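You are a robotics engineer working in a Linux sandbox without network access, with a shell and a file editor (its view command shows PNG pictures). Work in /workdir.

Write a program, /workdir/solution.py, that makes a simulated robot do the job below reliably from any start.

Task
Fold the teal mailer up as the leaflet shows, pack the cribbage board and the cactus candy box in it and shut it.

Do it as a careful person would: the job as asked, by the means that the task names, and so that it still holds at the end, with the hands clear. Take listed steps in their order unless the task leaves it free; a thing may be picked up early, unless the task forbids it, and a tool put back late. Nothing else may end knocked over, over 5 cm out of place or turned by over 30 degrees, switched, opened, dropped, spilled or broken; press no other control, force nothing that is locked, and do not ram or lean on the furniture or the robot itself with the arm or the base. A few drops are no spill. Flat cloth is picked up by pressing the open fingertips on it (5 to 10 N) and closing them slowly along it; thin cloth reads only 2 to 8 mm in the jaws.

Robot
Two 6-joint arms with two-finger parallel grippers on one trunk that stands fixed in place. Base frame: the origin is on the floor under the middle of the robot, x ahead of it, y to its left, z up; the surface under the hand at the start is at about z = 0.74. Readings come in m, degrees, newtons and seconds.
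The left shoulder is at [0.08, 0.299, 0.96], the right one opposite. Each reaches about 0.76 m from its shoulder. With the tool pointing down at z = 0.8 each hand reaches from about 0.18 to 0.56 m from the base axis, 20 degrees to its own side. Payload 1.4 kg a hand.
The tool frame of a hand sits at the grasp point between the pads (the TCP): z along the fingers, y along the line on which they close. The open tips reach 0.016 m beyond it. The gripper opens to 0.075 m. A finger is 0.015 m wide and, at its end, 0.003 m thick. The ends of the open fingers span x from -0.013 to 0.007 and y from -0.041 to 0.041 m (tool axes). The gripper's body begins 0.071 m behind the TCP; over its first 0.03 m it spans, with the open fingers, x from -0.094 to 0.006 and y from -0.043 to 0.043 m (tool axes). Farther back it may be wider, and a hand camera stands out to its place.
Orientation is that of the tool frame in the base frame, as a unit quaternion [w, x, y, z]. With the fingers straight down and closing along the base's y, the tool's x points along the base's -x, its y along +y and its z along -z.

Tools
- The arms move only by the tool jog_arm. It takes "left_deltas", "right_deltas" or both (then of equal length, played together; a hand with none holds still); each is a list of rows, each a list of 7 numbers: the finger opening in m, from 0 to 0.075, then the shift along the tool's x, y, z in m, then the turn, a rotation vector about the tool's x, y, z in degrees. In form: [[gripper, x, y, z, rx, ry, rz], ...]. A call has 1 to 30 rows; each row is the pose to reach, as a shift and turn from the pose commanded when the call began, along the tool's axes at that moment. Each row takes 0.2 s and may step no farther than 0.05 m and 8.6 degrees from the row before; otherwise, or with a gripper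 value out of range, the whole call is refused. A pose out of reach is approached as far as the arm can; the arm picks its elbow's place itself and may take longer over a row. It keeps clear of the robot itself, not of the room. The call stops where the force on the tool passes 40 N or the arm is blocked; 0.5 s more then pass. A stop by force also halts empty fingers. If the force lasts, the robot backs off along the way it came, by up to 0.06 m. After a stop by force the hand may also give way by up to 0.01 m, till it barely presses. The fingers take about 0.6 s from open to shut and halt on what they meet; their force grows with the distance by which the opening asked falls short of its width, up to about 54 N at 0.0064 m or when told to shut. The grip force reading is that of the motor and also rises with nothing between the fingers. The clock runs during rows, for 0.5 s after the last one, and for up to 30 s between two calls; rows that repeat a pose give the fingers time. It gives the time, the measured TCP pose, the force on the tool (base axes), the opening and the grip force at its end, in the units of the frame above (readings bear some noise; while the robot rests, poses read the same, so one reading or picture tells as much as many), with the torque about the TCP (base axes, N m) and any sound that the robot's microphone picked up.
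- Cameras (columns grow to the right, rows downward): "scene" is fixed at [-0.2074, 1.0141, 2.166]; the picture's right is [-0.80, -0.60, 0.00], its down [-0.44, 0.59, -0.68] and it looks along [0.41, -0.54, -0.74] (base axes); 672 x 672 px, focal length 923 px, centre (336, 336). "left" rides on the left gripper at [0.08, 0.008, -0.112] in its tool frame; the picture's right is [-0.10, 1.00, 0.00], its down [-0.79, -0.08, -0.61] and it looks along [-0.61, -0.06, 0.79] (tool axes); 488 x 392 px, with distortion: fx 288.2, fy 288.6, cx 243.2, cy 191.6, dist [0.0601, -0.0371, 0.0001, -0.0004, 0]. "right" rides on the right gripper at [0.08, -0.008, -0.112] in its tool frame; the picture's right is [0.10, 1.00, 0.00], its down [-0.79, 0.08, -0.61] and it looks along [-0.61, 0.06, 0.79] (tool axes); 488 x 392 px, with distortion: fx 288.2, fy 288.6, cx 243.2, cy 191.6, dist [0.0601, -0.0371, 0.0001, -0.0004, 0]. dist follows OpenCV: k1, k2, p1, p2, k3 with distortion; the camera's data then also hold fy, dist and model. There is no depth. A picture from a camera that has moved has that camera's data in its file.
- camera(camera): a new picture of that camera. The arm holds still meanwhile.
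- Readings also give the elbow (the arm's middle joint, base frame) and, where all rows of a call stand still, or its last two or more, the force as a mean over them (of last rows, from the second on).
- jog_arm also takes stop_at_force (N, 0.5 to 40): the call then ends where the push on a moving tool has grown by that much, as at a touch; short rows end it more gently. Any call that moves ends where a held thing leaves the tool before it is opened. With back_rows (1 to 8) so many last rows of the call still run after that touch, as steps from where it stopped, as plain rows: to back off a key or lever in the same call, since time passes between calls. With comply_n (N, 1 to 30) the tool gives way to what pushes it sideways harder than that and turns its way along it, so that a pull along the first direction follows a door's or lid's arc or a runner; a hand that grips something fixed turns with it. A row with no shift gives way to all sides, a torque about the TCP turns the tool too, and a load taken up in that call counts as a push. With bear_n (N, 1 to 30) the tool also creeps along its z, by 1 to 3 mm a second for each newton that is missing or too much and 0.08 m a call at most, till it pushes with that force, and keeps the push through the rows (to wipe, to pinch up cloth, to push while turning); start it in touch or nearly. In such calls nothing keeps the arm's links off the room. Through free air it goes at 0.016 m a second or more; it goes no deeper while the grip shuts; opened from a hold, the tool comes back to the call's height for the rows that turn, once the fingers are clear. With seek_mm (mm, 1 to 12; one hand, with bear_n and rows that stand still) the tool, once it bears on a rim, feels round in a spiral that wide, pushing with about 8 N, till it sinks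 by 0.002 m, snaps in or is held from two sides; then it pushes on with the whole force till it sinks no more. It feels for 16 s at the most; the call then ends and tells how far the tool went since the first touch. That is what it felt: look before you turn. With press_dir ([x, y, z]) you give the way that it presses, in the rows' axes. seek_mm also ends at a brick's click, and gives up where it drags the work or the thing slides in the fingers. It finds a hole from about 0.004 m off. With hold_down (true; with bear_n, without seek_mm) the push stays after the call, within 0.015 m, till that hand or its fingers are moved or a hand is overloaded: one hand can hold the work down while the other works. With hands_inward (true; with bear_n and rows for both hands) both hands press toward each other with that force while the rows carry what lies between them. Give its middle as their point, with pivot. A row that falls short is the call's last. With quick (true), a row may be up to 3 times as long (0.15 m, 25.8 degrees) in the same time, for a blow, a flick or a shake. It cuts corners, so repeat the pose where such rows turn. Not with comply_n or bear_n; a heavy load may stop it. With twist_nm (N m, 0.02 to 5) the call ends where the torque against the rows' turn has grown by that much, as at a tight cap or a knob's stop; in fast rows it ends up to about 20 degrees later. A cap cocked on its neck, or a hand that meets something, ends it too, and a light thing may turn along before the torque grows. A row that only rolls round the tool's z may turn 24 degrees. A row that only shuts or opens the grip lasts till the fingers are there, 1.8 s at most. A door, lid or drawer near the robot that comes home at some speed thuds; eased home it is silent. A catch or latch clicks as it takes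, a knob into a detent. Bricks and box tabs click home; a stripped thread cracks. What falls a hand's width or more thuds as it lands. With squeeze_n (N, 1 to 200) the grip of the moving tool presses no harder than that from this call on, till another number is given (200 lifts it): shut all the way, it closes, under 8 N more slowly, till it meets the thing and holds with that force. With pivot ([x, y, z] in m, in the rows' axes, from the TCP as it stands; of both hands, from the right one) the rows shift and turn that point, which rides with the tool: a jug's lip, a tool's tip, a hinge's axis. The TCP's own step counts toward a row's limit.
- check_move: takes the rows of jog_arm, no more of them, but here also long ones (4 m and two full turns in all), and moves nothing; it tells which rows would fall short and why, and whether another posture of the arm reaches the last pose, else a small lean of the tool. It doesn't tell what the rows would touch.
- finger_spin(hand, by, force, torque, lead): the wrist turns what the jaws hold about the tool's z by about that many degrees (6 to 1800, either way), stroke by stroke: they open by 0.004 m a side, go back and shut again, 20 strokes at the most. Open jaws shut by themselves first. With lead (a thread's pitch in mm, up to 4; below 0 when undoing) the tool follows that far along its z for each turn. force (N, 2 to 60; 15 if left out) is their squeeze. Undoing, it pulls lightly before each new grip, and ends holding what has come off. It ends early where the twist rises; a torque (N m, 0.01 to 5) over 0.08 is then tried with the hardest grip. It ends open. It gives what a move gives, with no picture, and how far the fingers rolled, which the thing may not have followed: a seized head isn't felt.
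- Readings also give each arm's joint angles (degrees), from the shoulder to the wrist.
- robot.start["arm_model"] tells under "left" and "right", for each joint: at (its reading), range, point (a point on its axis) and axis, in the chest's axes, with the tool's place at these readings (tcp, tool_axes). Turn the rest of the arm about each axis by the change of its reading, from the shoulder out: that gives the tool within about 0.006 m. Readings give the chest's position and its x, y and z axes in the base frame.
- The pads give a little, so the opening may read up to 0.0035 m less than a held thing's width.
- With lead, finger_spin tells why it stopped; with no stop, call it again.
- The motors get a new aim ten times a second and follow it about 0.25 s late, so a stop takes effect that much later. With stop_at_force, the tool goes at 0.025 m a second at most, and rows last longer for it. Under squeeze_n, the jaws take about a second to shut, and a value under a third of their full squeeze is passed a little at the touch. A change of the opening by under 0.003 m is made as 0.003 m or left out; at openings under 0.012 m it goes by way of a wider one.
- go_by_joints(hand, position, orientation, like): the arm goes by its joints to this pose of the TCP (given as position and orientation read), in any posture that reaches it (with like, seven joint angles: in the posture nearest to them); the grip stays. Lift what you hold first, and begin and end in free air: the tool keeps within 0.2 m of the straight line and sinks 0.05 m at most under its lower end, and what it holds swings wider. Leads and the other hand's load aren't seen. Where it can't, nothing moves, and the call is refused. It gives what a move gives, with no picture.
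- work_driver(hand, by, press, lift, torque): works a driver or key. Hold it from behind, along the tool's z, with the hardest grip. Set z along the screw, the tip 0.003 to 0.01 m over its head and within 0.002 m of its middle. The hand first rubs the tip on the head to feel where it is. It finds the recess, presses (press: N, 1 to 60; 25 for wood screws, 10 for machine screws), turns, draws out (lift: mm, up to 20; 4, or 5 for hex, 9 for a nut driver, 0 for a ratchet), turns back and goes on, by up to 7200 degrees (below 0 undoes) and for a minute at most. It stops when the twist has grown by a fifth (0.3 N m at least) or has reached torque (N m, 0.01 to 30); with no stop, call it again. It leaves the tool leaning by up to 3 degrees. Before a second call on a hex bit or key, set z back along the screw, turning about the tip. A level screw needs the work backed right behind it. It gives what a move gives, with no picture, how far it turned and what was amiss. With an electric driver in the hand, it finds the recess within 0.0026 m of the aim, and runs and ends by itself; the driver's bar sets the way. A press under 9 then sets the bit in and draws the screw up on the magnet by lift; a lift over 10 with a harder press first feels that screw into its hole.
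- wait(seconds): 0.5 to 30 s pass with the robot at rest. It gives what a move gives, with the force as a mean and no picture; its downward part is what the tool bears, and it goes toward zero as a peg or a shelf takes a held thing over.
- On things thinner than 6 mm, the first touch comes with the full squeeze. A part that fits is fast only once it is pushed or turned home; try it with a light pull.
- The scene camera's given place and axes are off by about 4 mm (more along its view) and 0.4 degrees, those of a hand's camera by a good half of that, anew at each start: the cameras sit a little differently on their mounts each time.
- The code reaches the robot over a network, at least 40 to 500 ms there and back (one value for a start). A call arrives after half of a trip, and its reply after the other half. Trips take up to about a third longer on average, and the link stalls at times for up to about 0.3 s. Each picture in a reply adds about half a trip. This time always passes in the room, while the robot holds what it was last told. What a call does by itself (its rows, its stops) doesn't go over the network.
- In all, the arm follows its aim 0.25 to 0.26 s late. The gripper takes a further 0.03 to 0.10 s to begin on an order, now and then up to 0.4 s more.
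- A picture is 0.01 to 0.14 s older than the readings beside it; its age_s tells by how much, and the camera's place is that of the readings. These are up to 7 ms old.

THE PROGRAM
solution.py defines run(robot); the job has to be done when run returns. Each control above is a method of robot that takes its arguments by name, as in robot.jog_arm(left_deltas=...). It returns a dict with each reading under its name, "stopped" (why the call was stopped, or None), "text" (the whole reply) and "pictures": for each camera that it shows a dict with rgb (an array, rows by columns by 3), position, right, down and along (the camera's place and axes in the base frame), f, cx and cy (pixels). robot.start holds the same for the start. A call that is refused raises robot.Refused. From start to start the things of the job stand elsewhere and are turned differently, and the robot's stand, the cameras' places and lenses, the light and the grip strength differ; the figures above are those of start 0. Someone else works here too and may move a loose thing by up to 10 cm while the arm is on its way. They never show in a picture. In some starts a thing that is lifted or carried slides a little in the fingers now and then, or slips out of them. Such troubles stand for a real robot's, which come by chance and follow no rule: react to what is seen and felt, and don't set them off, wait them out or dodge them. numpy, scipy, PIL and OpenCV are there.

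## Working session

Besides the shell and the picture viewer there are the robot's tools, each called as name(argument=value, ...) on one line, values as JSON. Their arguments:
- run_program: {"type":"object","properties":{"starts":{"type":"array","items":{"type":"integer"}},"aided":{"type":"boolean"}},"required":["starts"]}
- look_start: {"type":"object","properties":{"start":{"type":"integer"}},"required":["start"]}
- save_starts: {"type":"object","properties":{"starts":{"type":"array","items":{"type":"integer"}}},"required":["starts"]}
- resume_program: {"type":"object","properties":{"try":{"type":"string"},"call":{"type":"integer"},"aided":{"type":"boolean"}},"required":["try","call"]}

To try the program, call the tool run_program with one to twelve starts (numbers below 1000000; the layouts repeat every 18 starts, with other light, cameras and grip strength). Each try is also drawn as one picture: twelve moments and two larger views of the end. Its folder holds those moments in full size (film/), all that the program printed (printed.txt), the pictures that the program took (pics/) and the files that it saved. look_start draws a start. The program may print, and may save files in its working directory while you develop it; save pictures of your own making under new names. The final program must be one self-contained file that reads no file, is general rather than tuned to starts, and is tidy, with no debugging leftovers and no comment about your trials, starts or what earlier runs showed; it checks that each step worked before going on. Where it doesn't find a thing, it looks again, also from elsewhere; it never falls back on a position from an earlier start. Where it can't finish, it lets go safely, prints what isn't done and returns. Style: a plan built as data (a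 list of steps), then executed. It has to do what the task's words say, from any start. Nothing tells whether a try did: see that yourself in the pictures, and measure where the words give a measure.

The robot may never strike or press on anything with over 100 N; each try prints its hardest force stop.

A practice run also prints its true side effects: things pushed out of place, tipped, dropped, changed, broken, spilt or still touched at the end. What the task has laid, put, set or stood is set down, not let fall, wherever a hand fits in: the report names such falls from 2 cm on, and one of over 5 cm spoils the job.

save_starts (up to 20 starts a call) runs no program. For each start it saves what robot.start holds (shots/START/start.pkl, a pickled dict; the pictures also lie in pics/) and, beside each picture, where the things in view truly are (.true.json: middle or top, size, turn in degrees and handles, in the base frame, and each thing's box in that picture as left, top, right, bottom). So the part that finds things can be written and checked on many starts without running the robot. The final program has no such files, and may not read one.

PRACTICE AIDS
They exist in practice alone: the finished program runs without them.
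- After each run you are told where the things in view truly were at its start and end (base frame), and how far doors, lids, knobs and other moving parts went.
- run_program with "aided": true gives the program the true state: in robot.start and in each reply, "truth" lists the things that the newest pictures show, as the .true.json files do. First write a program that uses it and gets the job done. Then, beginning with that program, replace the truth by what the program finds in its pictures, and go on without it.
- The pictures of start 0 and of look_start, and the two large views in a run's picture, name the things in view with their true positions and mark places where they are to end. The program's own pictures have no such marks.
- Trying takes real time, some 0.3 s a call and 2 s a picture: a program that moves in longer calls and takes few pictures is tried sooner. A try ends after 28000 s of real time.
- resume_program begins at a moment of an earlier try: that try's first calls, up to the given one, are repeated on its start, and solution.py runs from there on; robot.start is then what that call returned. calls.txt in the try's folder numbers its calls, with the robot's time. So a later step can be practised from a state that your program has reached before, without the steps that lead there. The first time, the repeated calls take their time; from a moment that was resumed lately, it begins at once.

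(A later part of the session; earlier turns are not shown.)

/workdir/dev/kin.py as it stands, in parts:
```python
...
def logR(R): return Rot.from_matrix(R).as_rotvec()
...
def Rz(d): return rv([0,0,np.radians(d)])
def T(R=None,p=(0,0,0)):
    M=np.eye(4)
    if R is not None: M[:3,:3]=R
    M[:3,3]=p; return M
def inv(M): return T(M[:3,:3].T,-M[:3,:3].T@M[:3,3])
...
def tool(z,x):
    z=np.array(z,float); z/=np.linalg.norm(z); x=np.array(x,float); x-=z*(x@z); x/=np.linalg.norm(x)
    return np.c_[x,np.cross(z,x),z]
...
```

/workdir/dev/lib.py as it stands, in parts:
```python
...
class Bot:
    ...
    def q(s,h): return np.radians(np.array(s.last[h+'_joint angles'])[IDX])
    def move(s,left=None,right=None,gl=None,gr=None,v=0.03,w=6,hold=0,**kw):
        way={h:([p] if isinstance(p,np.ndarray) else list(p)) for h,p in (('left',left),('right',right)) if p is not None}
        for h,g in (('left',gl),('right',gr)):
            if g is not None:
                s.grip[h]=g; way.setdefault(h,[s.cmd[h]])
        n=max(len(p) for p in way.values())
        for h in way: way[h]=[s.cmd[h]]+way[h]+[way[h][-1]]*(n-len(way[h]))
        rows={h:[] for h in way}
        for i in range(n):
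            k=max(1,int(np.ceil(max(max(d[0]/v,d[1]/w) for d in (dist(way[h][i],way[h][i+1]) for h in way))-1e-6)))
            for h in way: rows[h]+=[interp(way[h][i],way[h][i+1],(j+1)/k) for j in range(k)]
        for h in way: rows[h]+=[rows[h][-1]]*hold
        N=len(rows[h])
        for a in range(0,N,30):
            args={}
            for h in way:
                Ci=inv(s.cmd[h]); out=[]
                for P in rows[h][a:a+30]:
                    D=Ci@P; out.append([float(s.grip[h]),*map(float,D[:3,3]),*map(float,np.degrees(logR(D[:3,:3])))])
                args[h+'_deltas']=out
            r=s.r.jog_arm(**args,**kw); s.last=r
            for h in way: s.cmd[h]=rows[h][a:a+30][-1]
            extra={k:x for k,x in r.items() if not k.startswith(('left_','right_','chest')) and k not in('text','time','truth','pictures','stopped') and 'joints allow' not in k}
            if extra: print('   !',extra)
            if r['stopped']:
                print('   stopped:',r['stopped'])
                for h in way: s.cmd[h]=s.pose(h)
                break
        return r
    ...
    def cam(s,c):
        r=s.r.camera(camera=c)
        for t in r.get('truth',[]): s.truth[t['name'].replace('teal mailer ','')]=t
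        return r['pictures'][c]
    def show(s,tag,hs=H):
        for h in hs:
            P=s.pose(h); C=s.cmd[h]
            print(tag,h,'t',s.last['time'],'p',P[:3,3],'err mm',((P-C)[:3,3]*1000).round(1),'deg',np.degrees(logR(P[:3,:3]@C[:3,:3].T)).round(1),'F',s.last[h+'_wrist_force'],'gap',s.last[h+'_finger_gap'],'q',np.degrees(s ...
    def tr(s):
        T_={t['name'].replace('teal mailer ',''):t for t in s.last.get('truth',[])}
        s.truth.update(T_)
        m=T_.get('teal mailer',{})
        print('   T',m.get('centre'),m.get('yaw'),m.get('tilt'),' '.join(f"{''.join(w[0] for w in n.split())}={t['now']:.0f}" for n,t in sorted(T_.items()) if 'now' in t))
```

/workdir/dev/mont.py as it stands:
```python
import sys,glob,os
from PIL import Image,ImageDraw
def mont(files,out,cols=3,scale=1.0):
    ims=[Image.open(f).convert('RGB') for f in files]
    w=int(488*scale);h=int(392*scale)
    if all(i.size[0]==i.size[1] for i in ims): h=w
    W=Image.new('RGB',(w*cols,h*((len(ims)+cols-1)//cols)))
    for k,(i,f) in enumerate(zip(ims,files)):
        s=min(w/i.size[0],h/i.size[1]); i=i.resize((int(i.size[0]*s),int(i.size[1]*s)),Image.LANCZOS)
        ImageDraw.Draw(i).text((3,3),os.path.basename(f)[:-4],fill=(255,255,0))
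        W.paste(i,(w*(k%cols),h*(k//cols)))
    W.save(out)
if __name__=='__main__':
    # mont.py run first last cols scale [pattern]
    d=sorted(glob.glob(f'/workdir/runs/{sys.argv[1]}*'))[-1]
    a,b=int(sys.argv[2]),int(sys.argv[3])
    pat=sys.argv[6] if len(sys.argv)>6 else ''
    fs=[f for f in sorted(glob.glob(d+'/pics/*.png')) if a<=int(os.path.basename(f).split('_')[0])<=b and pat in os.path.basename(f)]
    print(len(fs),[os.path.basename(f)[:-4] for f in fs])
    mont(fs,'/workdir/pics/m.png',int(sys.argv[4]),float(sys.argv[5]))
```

run_program(starts=[11], aided=true)

```text
start 11: the program ran to its end; ended at 52 s after 34 calls; force stops 0; side effects: prize box is still touched; picture: runs/004_start11/film.png
truly, at the start (base frame, m): teal mailer middle [0.408, 0.015, 0.741], turned -99.0 degrees; cribbage board middle [0.529, 0.264, 0.748], turned 51.0 degrees; teal mailer inside top [0.412, 0.014, 0.743], turned -99.0 degrees; cactus candy box middle [0.23, -0.163, 0.749], turned 91.0 degrees; teal mailer right front ear middle [0.31, -0.079, 0.741], turned to -0.0 degrees (shut 90.0, open 0.0); teal mailer right outer wall middle [0.389, -0.104, 0.741], turned to -0.0 degrees (shut 90.0, open 0.0); teal mailer right wall top middle [0.383, -0.138, 0.741], turned to -0.0 degrees (shut 90.0, open 0.0); teal mailer right inner wall middle [0.378, -0.172, 0.741], turned to -0.0 degrees (shut 90.0, open 0.0); teal mailer front wall middle [0.326, 0.028, 0.741], turned to 0.0 degrees (shut 90.0, open 0.0); teal mailer right back ear middle [0.471, -0.104, 0.741], turned to 0.0 degrees (shut 90.0, open 0.0); teal mailer back wall middle [0.49, 0.001, 0.741], turned to -0.0 degrees (shut 90.0, open 0.0); teal mailer left front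 ear middle [0.344, 0.134, 0.741], turned to -0.0 degrees (shut 90.0, open 0.0); teal mailer right lid wing middle [0.554, -0.11, 0.741], turned to 0.0 degrees (shut 90.0, open 0.0); teal mailer left outer wall middle [0.427, 0.133, 0.741], turned to -0.0 degrees (shut 90.0, open 0.0); teal mailer lid middle [0.57, -0.011, 0.741], turned to -0.0 degrees (shut 90.0, open 0.0); teal mailer left back ear middle [0.505, 0.108, 0.741], turned to 0.0 degrees (shut 90.0, open 0.0)
truly, at the end (base frame, m): teal mailer middle [0.408, 0.015, 0.741], turned -99.0 degrees; cribbage board middle [0.53, 0.264, 0.748], turned 51.0 degrees; teal mailer inside top [0.412, 0.015, 0.743], turned -99.0 degrees; cactus candy box middle [0.23, -0.163, 0.749], turned 91.0 degrees; teal mailer right outer wall middle [0.389, -0.103, 0.741], turned to 0.0 degrees (shut 90.0, open 0.0); teal mailer right back ear middle [0.472, -0.104, 0.742], turned to 0.0 degrees (shut 90.0, open 0.0); teal mailer right wall top middle [0.384, -0.138, 0.742], turned to -0.0 degrees (shut 90.0, open 0.0); teal mailer back wall middle [0.49, 0.002, 0.741], turned to 0.0 degrees (shut 90.0, open 0.0); teal mailer right front ear middle [0.311, -0.078, 0.742], turned to 0.0 degrees (shut 90.0, open 0.0); teal mailer front wall middle [0.327, 0.028, 0.742], turned to 0.0 degrees (shut 90.0, open 0.0); teal mailer right inner wall middle [0.379, -0.171, 0.742], turned to -0.0 degrees (shut 90.0, open 0.0); teal mailer right lid wing middle [0.555, -0.109, 0.741], turned to 0.0 degrees (shut 90.0, open 0.0); teal mailer left front ear middle [0.345, 0.134, 0.742], turned to -0.0 degrees (shut 90.0, open 0.0); teal mailer lid middle [0.571, -0.011, 0.742], turned to -0.0 degrees (shut 90.0, open 0.0); teal mailer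 left outer wall middle [0.427, 0.134, 0.742], turned to -0.0 degrees (shut 90.0, open 0.0); teal mailer left back ear middle [0.506, 0.109, 0.742], turned to -0.0 degrees (shut 90.0, open 0.0)
truly, parts that move: teal mailer right front ear turns from 90 (shut) to 0 (open) degrees: -0 at the start, -0 to -0 on the way, 0 at the end; teal mailer right outer wall turns from 90 (shut) to 0 (open) degrees: -0 at the start, -0 to -0 on the way, 0 at the end; teal mailer right wall top turns from 90 (shut) to 0 (open) degrees: -0 at the start, -0 to -0 on the way, -0 at the end; teal mailer right inner wall turns from 90 (shut) to 0 (open) degrees: -0 at the start, -0 to -0 on the way, -0 at the end; teal mailer front wall turns from 90 (shut) to 0 (open) degrees: 0 at the start, 0 to 0 on the way, 0 at the end; teal mailer right back ear turns from 90 (shut) to 0 (open) degrees: 0 at the start, 0 to 0 on the way, 0 at the end; teal mailer back wall turns from 90 (shut) to 0 (open) degrees: -0 at the start, -0 to -0 on the way, 0 at the end; teal mailer left front ear turns from 90 (shut) to 0 (open) degrees: -0 at the start, -0 to -0 on the way, -0 at the end
 low=-0 l=-0 rbe=0 rfe=0 riw=-0 rlw=0 row=0 rwt=-0
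y-75 z35 left t 24.3 p [0.3264 0.0642 0.8578] err mm [-2.4  2.6 71.3] deg [0.2 0.3 0.5] F [-0.8, -1.3, -0.7] gap 0.0 q [ 56.   6. 144.  -9. 109. -55.]
   T [0.408, 0.015, 0.741] -99.0 0 bw=0 fw=0 lbe=-0 lfe=-0 low=-0 l=-0 rbe=0 rfe=0 riw=-0 rlw=0 row=0 rwt=-0
y-56 z40 left t 25.9 p [0.346  0.0604 0.8677] err mm [-1.6  1.7 76.2] deg [-0.2 -0.2  0.3] F [-0.3, 0.9, -0.2] gap 0.0 q [ 53.   6. 140.  -8. 107. -57.]
   T [0.408, 0.015, 0.741] -99.0 0 bw=0 fw=0 lbe=-0 lfe=-0 low=-0 l=-0 rbe=0 rfe=0 riw=-0 rlw=0 row=0 rwt=-0
y-75 z40 left t 27.4 p [0.3306 0.0579 0.8672] err mm [ 1.8 -3.7 75.7] deg [-0.4 -0.1 -0.5] F [0.3, -0.8, 0.4] gap 0.0 q [ 56.   5. 142.  -8. 108. -56.]
   T [0.408, 0.015, 0.741] -99.0 0 bw=0 fw=0 lbe=-0 lfe=-0 low=-0 l=-0 rbe=0 rfe=0 riw=-0 rlw=0 row=0 rwt=-0
y-40 z40 left t 29.2 p [0.3592 0.0598 0.8659] err mm [-4.2  3.7 74.4] deg [0.3 0.2 0.2] F [0.2, 0.3, 0.0] gap 0.0 q [ 51.   9. 138.  -8. 106. -59.]
   T [0.408, 0.015, 0.741] -99.0 0 bw=0 fw=0 lbe=-0 lfe=-0 low=-0 l=-0 rbe=0 rfe=0 riw=-0 rlw=0 row=0 rwt=-0
y-70 z40 left t 30.8 p [0.3362 0.0576 0.8666] err mm [ 2.4 -3.2 75.1] deg [-0.2  0.  -0.5] F [1.2, -0.4, -0.1] gap 0.0 q [ 55.   6. 141.  -8. 108. -56.]
   T [0.408, 0.015, 0.741] -99.0 0 bw=0 fw=0 lbe=-0 lfe=-0 low=-0 l=-0 rbe=0 rfe=0 riw=-0 rlw=0 row=0 rwt=-0
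y-25 z35 left t 32.9 p [0.3726 0.0579 0.8603] err mm [-5.6  4.1 73.8] deg [0.5 0.3 0.2] F [-1.2, 0.4, 0.4] gap 0.0 q [ 49.  12. 136.  -9. 104. -60.]
   T [0.408, 0.015, 0.741] -99.0 0 bw=0 fw=0 lbe=-0 lfe=-0 low=-0 l=-0 rbe=0 rfe=0 riw=-0 rlw=0 row=0 rwt=-0
y-70 z40 left t 35.1 p [0.3346 0.0577 0.8665] err mm [ 0.8 -3.1 75. ] deg [-0.2 -0.1 -0.5] F [1.2, -0.9, -0.8] gap 0.0 q [ 55.   6. 142.  -8. 108. -56.]
   T [0.408, 0.015, 0.741] -99.0 0 bw=0 fw=0 lbe=-0 lfe=-0 low=-0 l=-0 rbe=0 rfe=0 riw=-0 rlw=0 row=0 rwt=-0
y-10 z25 left t 37.5 p [0.3878 0.0556 0.852 ] err mm [-5.2  4.1 75.5] deg [0.4 0.4 0.2] F [0.1, 1.1, 1.0] gap 0.0 q [ 47.  15. 134. -11. 103. -62.]
   T [0.408, 0.015, 0.741] -99.0 0 bw=0 fw=0 lfe=-0 low=-0 lwt=-0 l=-0 rbe=0 rfe=0 riw=-0 rlw=0 row=0 rwt=-0
y-70 z45 left t 39.9 p [0.3355 0.0576 0.872 ] err mm [ 1.7 -3.2 75.5] deg [-0.2 -0.1 -0.5] F [0.9, -0.4, 0.0] gap 0.0 q [ 55.   5. 141.  -7. 108. -56.]
   T [0.408, 0.015, 0.741] -99.0 0 bw=0 fw=0 lbe=-0 lfe=-0 low=-0 l=-0 rbe=0 rfe=0 riw=-0 rlw=0 row=0 rwt=-0
   T [0.408, 0.015, 0.741] -99.0 0 bw=0 fw=0 lbe=-0 lfe=-0 low=-0 l=-0 rbe=0 rfe=0 riw=-0 rlw=0 row=0 rwt=-0
```

```bash
cd /workdir; head -22 runs/004*/printed.txt | cut -c1-420;  python3 dev/mont.py 004 1 99 3 1
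```

```text
a left t 4.4 p [0.2687 0.0722 0.8736] err mm [-0.9  1.2  2.1] deg [-0.5  0.6  0.5] F [0.1, 1.1, 1.7] gap 0.0 q [ 66.  -5. 149.  -1. 115. -46.]
a right t 4.4 p [ 0.4082 -0.0524  0.8604] err mm [0.8 0.5 6.1] deg [ 0.1 -0.4 -0.1] F [-0.7, 0.2, 0.9] gap 0.0 q [ 32.  28.  97.  36.  70. -46.]
   ! {'left hand out of reach, approached as far as the arm can': "row 3 (row 3: the arm would meet the robot's body; short by 0.02 m and 0.0 degrees)"}
b left t 5.6 p [0.2694 0.067  0.8201] err mm [-0.2 -4.  48.6] deg [-1.1  0.3  0.3] F [0.6, 0.6, 0.4] gap 0.0 q [ 66.   9. 153. -20. 115. -46.]
b right t 5.6 p [ 0.4086 -0.0505  0.8008] err mm [ 1.2  2.4 26.5] deg [ 0.1 -0.7  0. ] F [-0.3, -0.1, 0.4] gap 0.0 q [ 32.  34. 103.  24.  71. -46.]
hold left t 8.1 p [0.2693 0.0672 0.82  ] err mm [-0.3 -3.8 48.5] deg [-1.   0.4  0.2] F [0.2, 0.7, 0.6] gap 0.0 q [ 66.   9. 153. -20. 115. -46.]
hold right t 8.1 p [ 0.409  -0.0506  0.7611] err mm [ 1.6  2.3 -3.2] deg [ 0.  -0.6 -0.1] F [0.3, -0.3, 1.2] gap 0.0 q [ 32.  40. 105.  17.  71. -46.]
   ! {'left hand out of reach, approached as far as the arm can': "row 1 (row 1: the arm would meet the robot's body; short by 0.01 m and 0.0 degrees)"}
z10 left t 8.9 p [0.2692 0.0673 0.8199] err mm [-0.4 -3.7 58.4] deg [-1.   0.4  0.2] F [0.3, -0.2, 0.2] gap 0.0 q [ 66.   9. 153. -20. 115. -46.]
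   ! {'left hand out of reach, approached as far as the arm can': "row 1 (row 1: the arm would meet the robot's body; short by 0.006 m and 0.0 degrees)"}
z5 left t 9.7 p [0.2692 0.0673 0.8199] err mm [-0.4 -3.7 63.4] deg [-1.   0.4  0.2] F [-0.1, -0.2, 0.4] gap 0.0 q [ 66.   9. 153. -20. 115. -46.]
   ! {'left hand out of reach, approached as far as the arm can': "row 1 (row 1: the arm would meet the robot's body; short by 0.005 m and 0.0 degrees)"}
z0 left t 10.6 p [0.2692 0.0673 0.8198] err mm [-0.4 -3.7 68.3] deg [-1.   0.4  0.2] F [0.1, 0.5, 0.6] gap 0.0 q [ 66.   9. 153. -20. 115. -46.]
   ! {'left hand out of reach, approached as far as the arm can': "row 1 (row 1: the arm would meet the robot's body; short by 0.005 m and 0.0 degrees)"}
z-5 left t 11.4 p [0.2691 0.0674 0.8198] err mm [-0.5 -3.6 73.3] deg [-1.   0.4  0.2] F [-0.8, 0.8, 1.1] gap 0.0 q [ 66.   9. 153. -20. 115. -46.]
   ! {'left hand out of reach, approached as far as the arm can': "row 1 (row 1: the arm would meet the robot's body; short by 0.005 m and 0.0 degrees)"}
z-10 left t 12.2 p [0.2691 0.0674 0.8197] err mm [-0.5 -3.6 78.2] deg [-1.   0.4  0.2] F [0.6, 0.0, 1.1] gap 0.0 q [ 66.   9. 153. -20. 115. -46.]
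y-120 left t 15.3 p [0.2804 0.0741 0.8217] err mm [-4.   5.4 74.2] deg [0.4 0.4 0.4] F [-0.9, 0.8, 0.2] gap 0.0 q [ 64.   8. 153. -19. 114. -48.]
   T [0.408, 0.015, 0.741] -99.0 0 bw=0 fw=0 lbe=0 lfe=-0 low=-0 l=-0 rbe=0 rfe=0 riw=-0 rlw=0 row=0 rwt=-0
y-112 left t 16.7 p [0.2894 0.0717 0.8223] err mm [-2.9  4.3 74.8] deg [0.2 0.3 0.3] F [-0.9, -0.5, 0.4] gap 0.0 q [ 62.   9. 152. -19. 113. -50.]
   T [0.408, 0.015, 0.741] -99.0 0 bw=0 fw=0 lbe=0 lfe=-0 low=-0 l=-0 rbe=0 rfe=0 riw=-0 rlw=0 row=0 rwt=-0
y-104 left t 18.1 p [0.2969 0.0706 0.8229] err mm [-3.3  4.4 75.4] deg [0.2 0.5 0.5] F [-0.1, 0.9, 0.4] gap 0.0 q [ 61.  10. 151. -19. 112. -51.]
8 ['012_left', '017_left', '020_left', '023_left', '025_left', '032_left', '040_scene', '041_right']
```

View /workdir/pics/m.png

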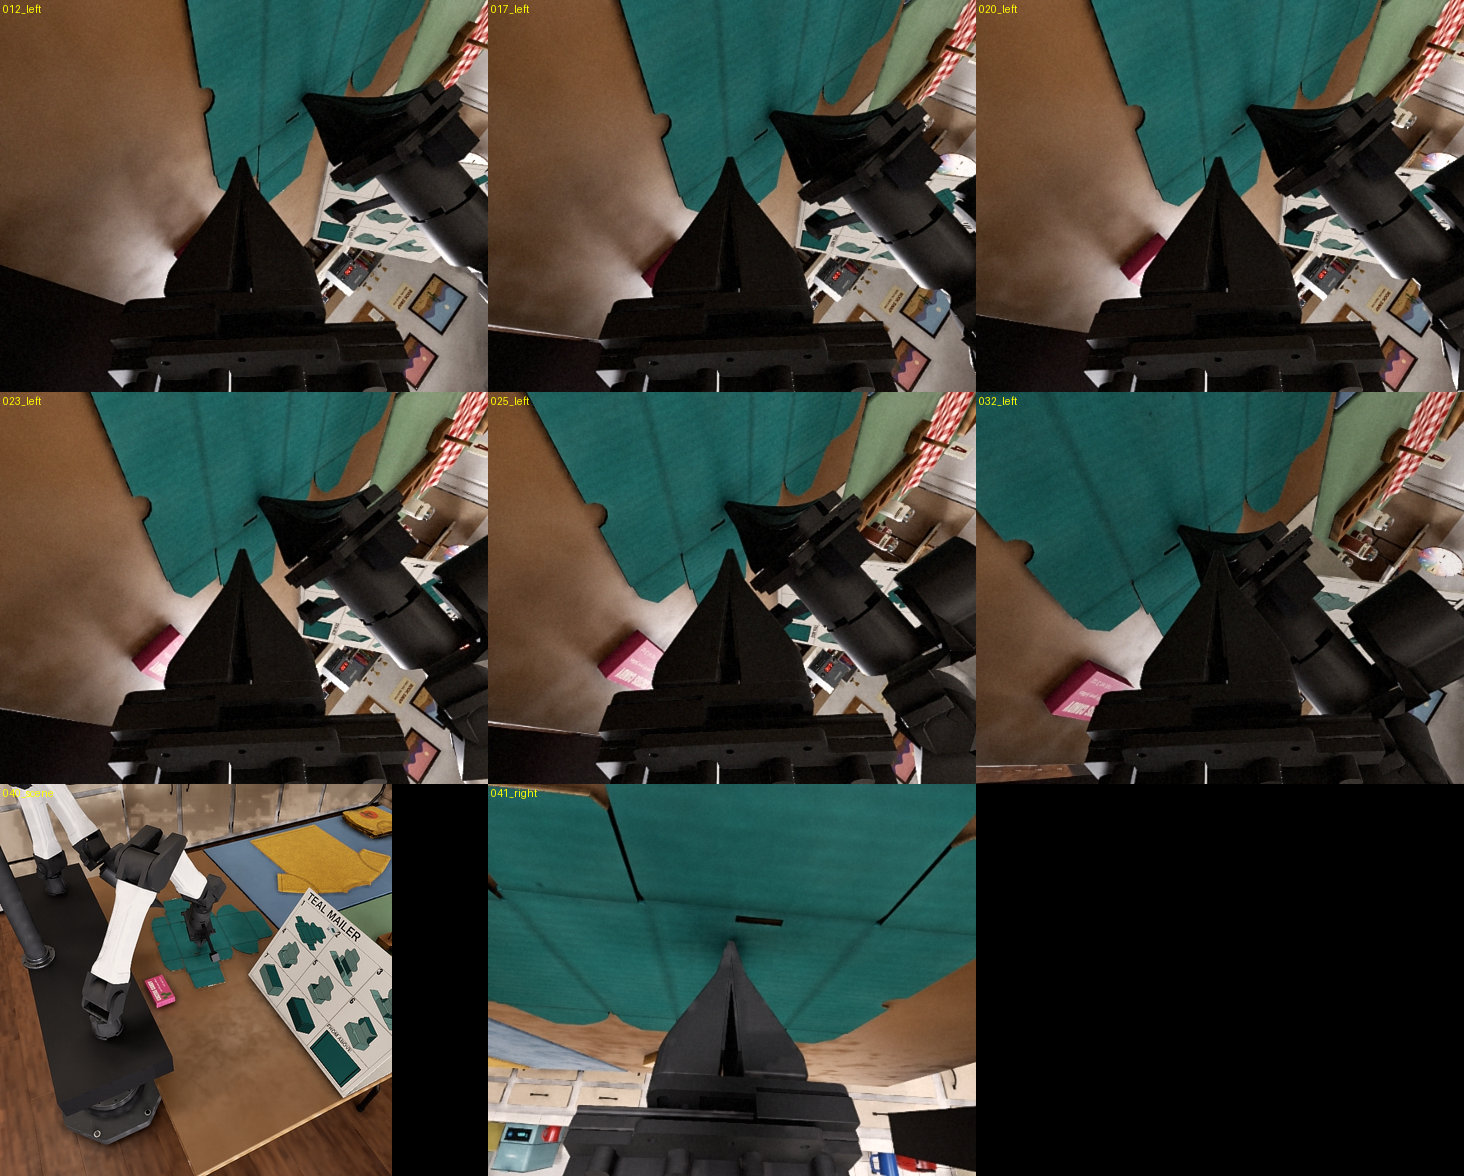

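```bash
cd /workdir; python3 - <<'E'
s=open('dev/lib.py').read()
s=s.replace("""            if r['stopped']:
                print('   stopped:',r['stopped'])
""","""            if r['stopped'] or any('out of reach' in k for k in r):
                print('   stopped:',r['stopped'])
""")
s=s.replace("""            print(tag,h,'t',s.last['time'],'p',P[:3,3],'err mm',((P-C)[:3,3]*1000).round(1),'deg',np.degrees(logR(P[:3,:3]@C[:3,:3].T)).round(1),'F',s.last[h+'_wrist_force'],'gap',s.last[h+'_finger_gap'],'q',np.degrees(s.q(h)).round(0))""",
"""            Mi=inv(getattr(s,'M',np.eye(4))); tip=lambda A:(Mi@A@[0,0,.016,1])[:3]*1000
            print(tag,h[0],'tip',tip(P).round(1),'err',(tip(P)-tip(C)).round(1),'F',(Mi[:3,:3]@s.last[h+'_wrist_force']).round(1),'gap',s.last[h+'_finger_gap'])""")
s=s.replace("""if 'now' in t))""","""if 'now' in t and abs(t['now'])>0.7))""")
open('dev/lib.py','w').write(s)
E
cat > solution.py <<'E'
import sys; sys.path.insert(0,'/workdir/dev')
from lib import *
def run(robot):
    b=Bot(robot)
    M=b.M=T(Rz(-99),[0.408,0.015,0.74])
    def P(p,z,x):  # fingertip pose, mailer frame, mm
        return M@T(tool(z,x),np.array(p)/1000)@T(None,[0,0,-0.016])
    zr=(-.5,0,-1);xr=(1,0,0)
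    zl=(0.3,0.4,-1);xl=(-1,0,0)
    b.move(left=P((-40,-135,120),zl,xl),right=P((60,20,100),zr,xr),gl=0,gr=0); b.show('a')
    b.move(left=P((-40,-135,20),zl,xl),right=P((60,20,20),zr,xr)); b.show('b')
    for z in (5,-5,-10):
        b.move(right=P((60,20,z),zr,xr),hold=2); b.show('hold',['right'])
    for z in (10,5,0,-5,-10):
        b.move(left=P((-40,-135,z),zl,xl),hold=2); b.show('z%d'%z,['left'])
    b.move(left=P((-40,-135,-6),zl,xl),hold=2)
    b.cam('left')
    for y in (-120,-112,-104):
        b.move(left=P((-40,y,-6),zl,xl),v=.005,hold=2); b.show('y%d'%y,['left']); b.tr()
    b.cam('left')
    for y,z in ((-104,2),(-102,12),(-95,22),(-75,35),(-56,40),(-75,40),(-40,40),(-70,40),(-25,35),(-70,40),(-10,25),(-70,45)):
        b.move(left=P((-40,y,z),zl,xl),v=.01,hold=2); b.show('y%d z%d'%(y,z),['left']); b.tr()
        if z in(12,22,35): b.cam('left')
    b.r.wait(seconds=10); b.move(gl=0); b.tr()
    b.cam('scene'); b.cam('right')
E
```

```text
(no output)
```

run_program(starts=[11], aided=true)

```text
start 11: the program ran to its end; ended at 55 s after 36 calls; force stops 0; side effects: prize box is still touched; picture: runs/005_start11/film.png
truly, at the start (base frame, m): teal mailer middle [0.408, 0.015, 0.741], turned -99.0 degrees; cribbage board middle [0.529, 0.264, 0.748], turned 51.0 degrees; teal mailer inside top [0.412, 0.014, 0.743], turned -99.0 degrees; cactus candy box middle [0.23, -0.163, 0.749], turned 91.0 degrees; teal mailer right front ear middle [0.31, -0.079, 0.741], turned to -0.0 degrees (shut 90.0, open 0.0); teal mailer right outer wall middle [0.389, -0.104, 0.741], turned to -0.0 degrees (shut 90.0, open 0.0); teal mailer right wall top middle [0.383, -0.138, 0.741], turned to -0.0 degrees (shut 90.0, open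 0.0); teal mailer right inner wall middle [0.378, -0.172, 0.741], turned to -0.0 degrees (shut 90.0, open 0.0); teal mailer front wall middle [0.326, 0.028, 0.741], turned to 0.0 degrees (shut 90.0, open 0.0); teal mailer right back ear middle [0.471, -0.104, 0.741], turned to 0.0 degrees (shut 90.0, open 0.0); teal mailer back wall middle [0.49, 0.001, 0.741], turned to -0.0 degrees (shut 90.0, open 0.0); teal mailer left front ear middle [0.344, 0.134, 0.741], turned to -0.0 degrees (shut 90.0, open 0.0); teal mailer right lid wing middle [0.554, -0.11, 0.741], turned to 0.0 degrees (shut 90.0, open 0.0); teal mailer left outer wall middle [0.427, 0.133, 0.741], turned to -0.0 degrees (shut 90.0, open 0.0); teal mailer lid middle [0.57, -0.011, 0.741], turned to -0.0 degrees (shut 90.0, open 0.0); teal mailer left back ear middle [0.505, 0.108, 0.741], turned to 0.0 degrees (shut 90.0, open 0.0)
truly, at the end (base frame, m): teal mailer middle [0.408, 0.015, 0.741], turned -99.0 degrees; cribbage board middle [0.53, 0.264, 0.748], turned 51.0 degrees; teal mailer inside top [0.412, 0.014, 0.743], turned -99.0 degrees; cactus candy box middle [0.23, -0.163, 0.749], turned 91.0 degrees; teal mailer right outer wall middle [0.39, -0.103, 0.741], turned to 0.0 degrees (shut 90.0, open 0.0); teal mailer front wall middle [0.327, 0.028, 0.742], turned to 0.0 degrees (shut 90.0, open 0.0); teal mailer right back ear middle [0.472, -0.104, 0.742], turned to 0.0 degrees (shut 90.0, open 0.0); teal mailer back wall middle [0.49, 0.002, 0.741], turned to 0.0 degrees (shut 90.0, open 0.0); teal mailer right wall top middle [0.384, -0.138, 0.742], turned to -0.0 degrees (shut 90.0, open 0.0); teal mailer left front ear middle [0.345, 0.134, 0.742], turned to -0.0 degrees (shut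 90.0, open 0.0); teal mailer right front ear middle [0.311, -0.078, 0.742], turned to 0.0 degrees (shut 90.0, open 0.0); teal mailer right inner wall middle [0.379, -0.171, 0.742], turned to -0.0 degrees (shut 90.0, open 0.0); teal mailer left outer wall middle [0.427, 0.134, 0.742], turned to -0.0 degrees (shut 90.0, open 0.0); teal mailer right lid wing middle [0.555, -0.109, 0.741], turned to 0.0 degrees (shut 90.0, open 0.0); teal mailer lid middle [0.571, -0.011, 0.742], turned to -0.0 degrees (shut 90.0, open 0.0); teal mailer left wall top middle [0.433, 0.168, 0.742], turned to -0.0 degrees (shut 90.0, open 0.0)
truly, parts that move: teal mailer right front ear turns from 90 (shut) to 0 (open) degrees: -0 at the start, -0 to -0 on the way, 0 at the end; teal mailer right outer wall turns from 90 (shut) to 0 (open) degrees: -0 at the start, -0 to -0 on the way, 0 at the end; teal mailer right wall top turns from 90 (shut) to 0 (open) degrees: -0 at the start, -0 to -0 on the way, -0 at the end; teal mailer right inner wall turns from 90 (shut) to 0 (open) degrees: -0 at the start, -0 to -0 on the way, -0 at the end; teal mailer front wall turns from 90 (shut) to 0 (open) degrees: 0 at the start, 0 to 0 on the way, 0 at the end; teal mailer right back ear turns from 90 (shut) to 0 (open) degrees: 0 at the start, 0 to 0 on the way, 0 at the end; teal mailer back wall turns from 90 (shut) to 0 (open) degrees: -0 at the start, -0 to -0 on the way, 0 at the end; teal mailer left front ear turns from 90 (shut) to 0 (open) degrees: -0 at the start, -0 to -0 on the way, -0 at the end
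r [-2.3  1.6  6.6] F [ 0.2 -0.5  0.3] gap 0.0
hold r tip [57.9 22.  11. ] err [-2.1  2.   6. ] F [ 0.6 -1.2 -0.2] gap 0.0
hold r tip [58.1 22.   6.5] err [-1.9  2.  11.5] F [ 1.5 -1.8  3.8] gap 0.0
hold r tip [58.  21.8  6.2] err [-2.   1.8 16.2] F [ 1.9 -1.7  7.3] gap 0.0
z10 l tip [ -36.9 -134.5   13.3] err [3.1 0.5 3.3] F [-0.3 -0.   0.9] gap 0.0
z5 l tip [ -37.  -134.8    8.1] err [3.  0.2 3.1] F [-1.  -0.4  1.2] gap 0.0
z0 l tip [ -36.5 -135.3    3.7] err [ 3.5 -0.3  3.7] F [1.8 0.4 0.6] gap 0.0
z-5 l tip [ -37.  -135.    -1.4] err [3.  0.  3.6] F [ 0.3 -0.2  0.7] gap 0.0
z-10 l tip [ -37.1 -134.4   -4.8] err [2.9 0.6 5.2] F [-1.  -2.1  7. ] gap 0.0
y-120 l tip [ -37.2 -133.9   -4.5] err [  2.8 -13.9   1.5] F [-0.9 -8.3 13.5] gap 0.0
   T [0.408, 0.015, 0.741] -99.0 0 
y-112 l tip [ -36.8 -133.7   -4.4] err [  3.2 -21.7   1.6] F [ -2.7 -12.3  16.7] gap 0.0
   T [0.408, 0.015, 0.741] -99.0 0 
y-104 l tip [ -36.5 -133.6   -4.1] err [  3.5 -29.6   1.9] F [ -2.  -14.9  18.2] gap 0.0
   T [0.408, 0.015, 0.741] -99.0 0 
y-104 z2 l tip [ -41.6 -112.2    2.5] err [-1.6 -8.2  0.5] F [-0.5 -1.2  0.2] gap 0.0
   T [0.408, 0.015, 0.741] -99.0 0 
y-102 z12 l tip [ -40.8 -108.6    7.5] err [-0.8 -6.6 -4.5] F [ 0.1  0.1 -1. ] gap 0.0
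   T [0.408, 0.015, 0.741] -99.0 0 
y-95 z22 l tip [ -39.8 -100.5   16.6] err [ 0.2 -5.5 -5.4] F [ 0.9 -0.1 -0.7] gap 0.0
   T [0.408, 0.015, 0.741] -99.0 0 
y-75 z35 l tip [-42.7 -80.   29.1] err [-2.7 -5.  -5.9] F [ 0.3 -0.2 -0.8] gap 0.0
   T [0.408, 0.015, 0.741] -99.0 0 
y-56 z40 l tip [-40.2 -56.2  42.8] err [-0.2 -0.2  2.8] F [-1.2 -0.4  0.5] gap 0.0
   T [0.408, 0.015, 0.741] -99.0 0 
y-75 z40 l tip [-40.5 -75.9  36.2] err [-0.5 -0.9 -3.8] F [0.2 1.2 0.1] gap 0.0
   T [0.408, 0.015, 0.741] -99.0 0 
y-40 z40 l tip [-39.2 -43.6  41.9] err [ 0.8 -3.6  1.9] F [-0.4 -1.   0.7] gap 0.0
   T [0.408, 0.015, 0.741] -99.0 0 
y-70 z40 l tip [-38.9 -70.4  37.1] err [ 1.1 -0.4 -2.9] F [1.6 1.  0.1] gap 0.0
   T [0.408, 0.015, 0.741] -99.0 0 
y-25 z35 l tip [-40.2 -27.5  37. ] err [-0.2 -2.5  2. ] F [ 0.2 -0.9 -0.6] gap 0.0
   T [0.408, 0.015, 0.741] -99.0 0 
y-70 z40 l tip [-41.3 -70.6  36.1] err [-1.3 -0.6 -3.9] F [0.4 0.9 0.2] gap 0.0
   T [0.408, 0.015, 0.741] -99.0 0 
y-10 z25 l tip [-38.5 -12.5  27.4] err [ 1.5 -2.5  2.4] F [-0.3 -0.4  0. ] gap 0.0
   T [0.408, 0.015, 0.741] -99.0 0 
y-70 z45 l tip [-36.9 -67.2  43.8] err [ 3.1  2.8 -1.2] F [-0.2  1.3 -1.1] gap 0.0
   T [0.408, 0.015, 0.741] -99.0 0 
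   T [0.408, 0.015, 0.741] -99.0 0
```

```bash
cd /workdir; head -30 runs/005*/printed.txt | cut -c1-220;  python3 dev/mont.py 005 1 99 3 1
```

```text
a l tip [ -44.7 -140.7  120.6] err [-4.7 -5.7  0.6] F [-1.1 -0.7  1. ] gap 0.0
a r tip [ 59.   20.7 104.6] err [-1.   0.7  4.6] F [ 0.3 -1.2  0.3] gap 0.0
b l tip [ -36.1 -134.    23.9] err [3.9 1.  3.9] F [-0.6  0.5  0.4] gap 0.0
b r tip [57.7 21.6 26.6] err [-2.3  1.6  6.6] F [ 0.2 -0.5  0.3] gap 0.0
hold r tip [57.9 22.  11. ] err [-2.1  2.   6. ] F [ 0.6 -1.2 -0.2] gap 0.0
hold r tip [58.1 22.   6.5] err [-1.9  2.  11.5] F [ 1.5 -1.8  3.8] gap 0.0
hold r tip [58.  21.8  6.2] err [-2.   1.8 16.2] F [ 1.9 -1.7  7.3] gap 0.0
z10 l tip [ -36.9 -134.5   13.3] err [3.1 0.5 3.3] F [-0.3 -0.   0.9] gap 0.0
z5 l tip [ -37.  -134.8    8.1] err [3.  0.2 3.1] F [-1.  -0.4  1.2] gap 0.0
z0 l tip [ -36.5 -135.3    3.7] err [ 3.5 -0.3  3.7] F [1.8 0.4 0.6] gap 0.0
z-5 l tip [ -37.  -135.    -1.4] err [3.  0.  3.6] F [ 0.3 -0.2  0.7] gap 0.0
z-10 l tip [ -37.1 -134.4   -4.8] err [2.9 0.6 5.2] F [-1.  -2.1  7. ] gap 0.0
y-120 l tip [ -37.2 -133.9   -4.5] err [  2.8 -13.9   1.5] F [-0.9 -8.3 13.5] gap 0.0
   T [0.408, 0.015, 0.741] -99.0 0 
y-112 l tip [ -36.8 -133.7   -4.4] err [  3.2 -21.7   1.6] F [ -2.7 -12.3  16.7] gap 0.0
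   T [0.408, 0.015, 0.741] -99.0 0 
y-104 l tip [ -36.5 -133.6   -4.1] err [  3.5 -29.6   1.9] F [ -2.  -14.9  18.2] gap 0.0
   T [0.408, 0.015, 0.741] -99.0 0 
y-104 z2 l tip [ -41.6 -112.2    2.5] err [-1.6 -8.2  0.5] F [-0.5 -1.2  0.2] gap 0.0
   T [0.408, 0.015, 0.741] -99.0 0 
y-102 z12 l tip [ -40.8 -108.6    7.5] err [-0.8 -6.6 -4.5] F [ 0.1  0.1 -1. ] gap 0.0
   T [0.408, 0.015, 0.741] -99.0 0 
y-95 z22 l tip [ -39.8 -100.5   16.6] err [ 0.2 -5.5 -5.4] F [ 0.9 -0.1 -0.7] gap 0.0
   T [0.408, 0.015, 0.741] -99.0 0 
y-75 z35 l tip [-42.7 -80.   29.1] err [-2.7 -5.  -5.9] F [ 0.3 -0.2 -0.8] gap 0.0
   T [0.408, 0.015, 0.741] -99.0 0 
y-56 z40 l tip [-40.2 -56.2  42.8] err [-0.2 -0.2  2.8] F [-1.2 -0.4  0.5] gap 0.0
   T [0.408, 0.015, 0.741] -99.0 0 
y-75 z40 l tip [-40.5 -75.9  36.2] err [-0.5 -0.9 -3.8] F [0.2 1.2 0.1] gap 0.0
   T [0.408, 0.015, 0.741] -99.0 0 
8 ['014_left', '019_left', '023_left', '025_left', '027_left', '035_left', '043_scene', '044_right']
```

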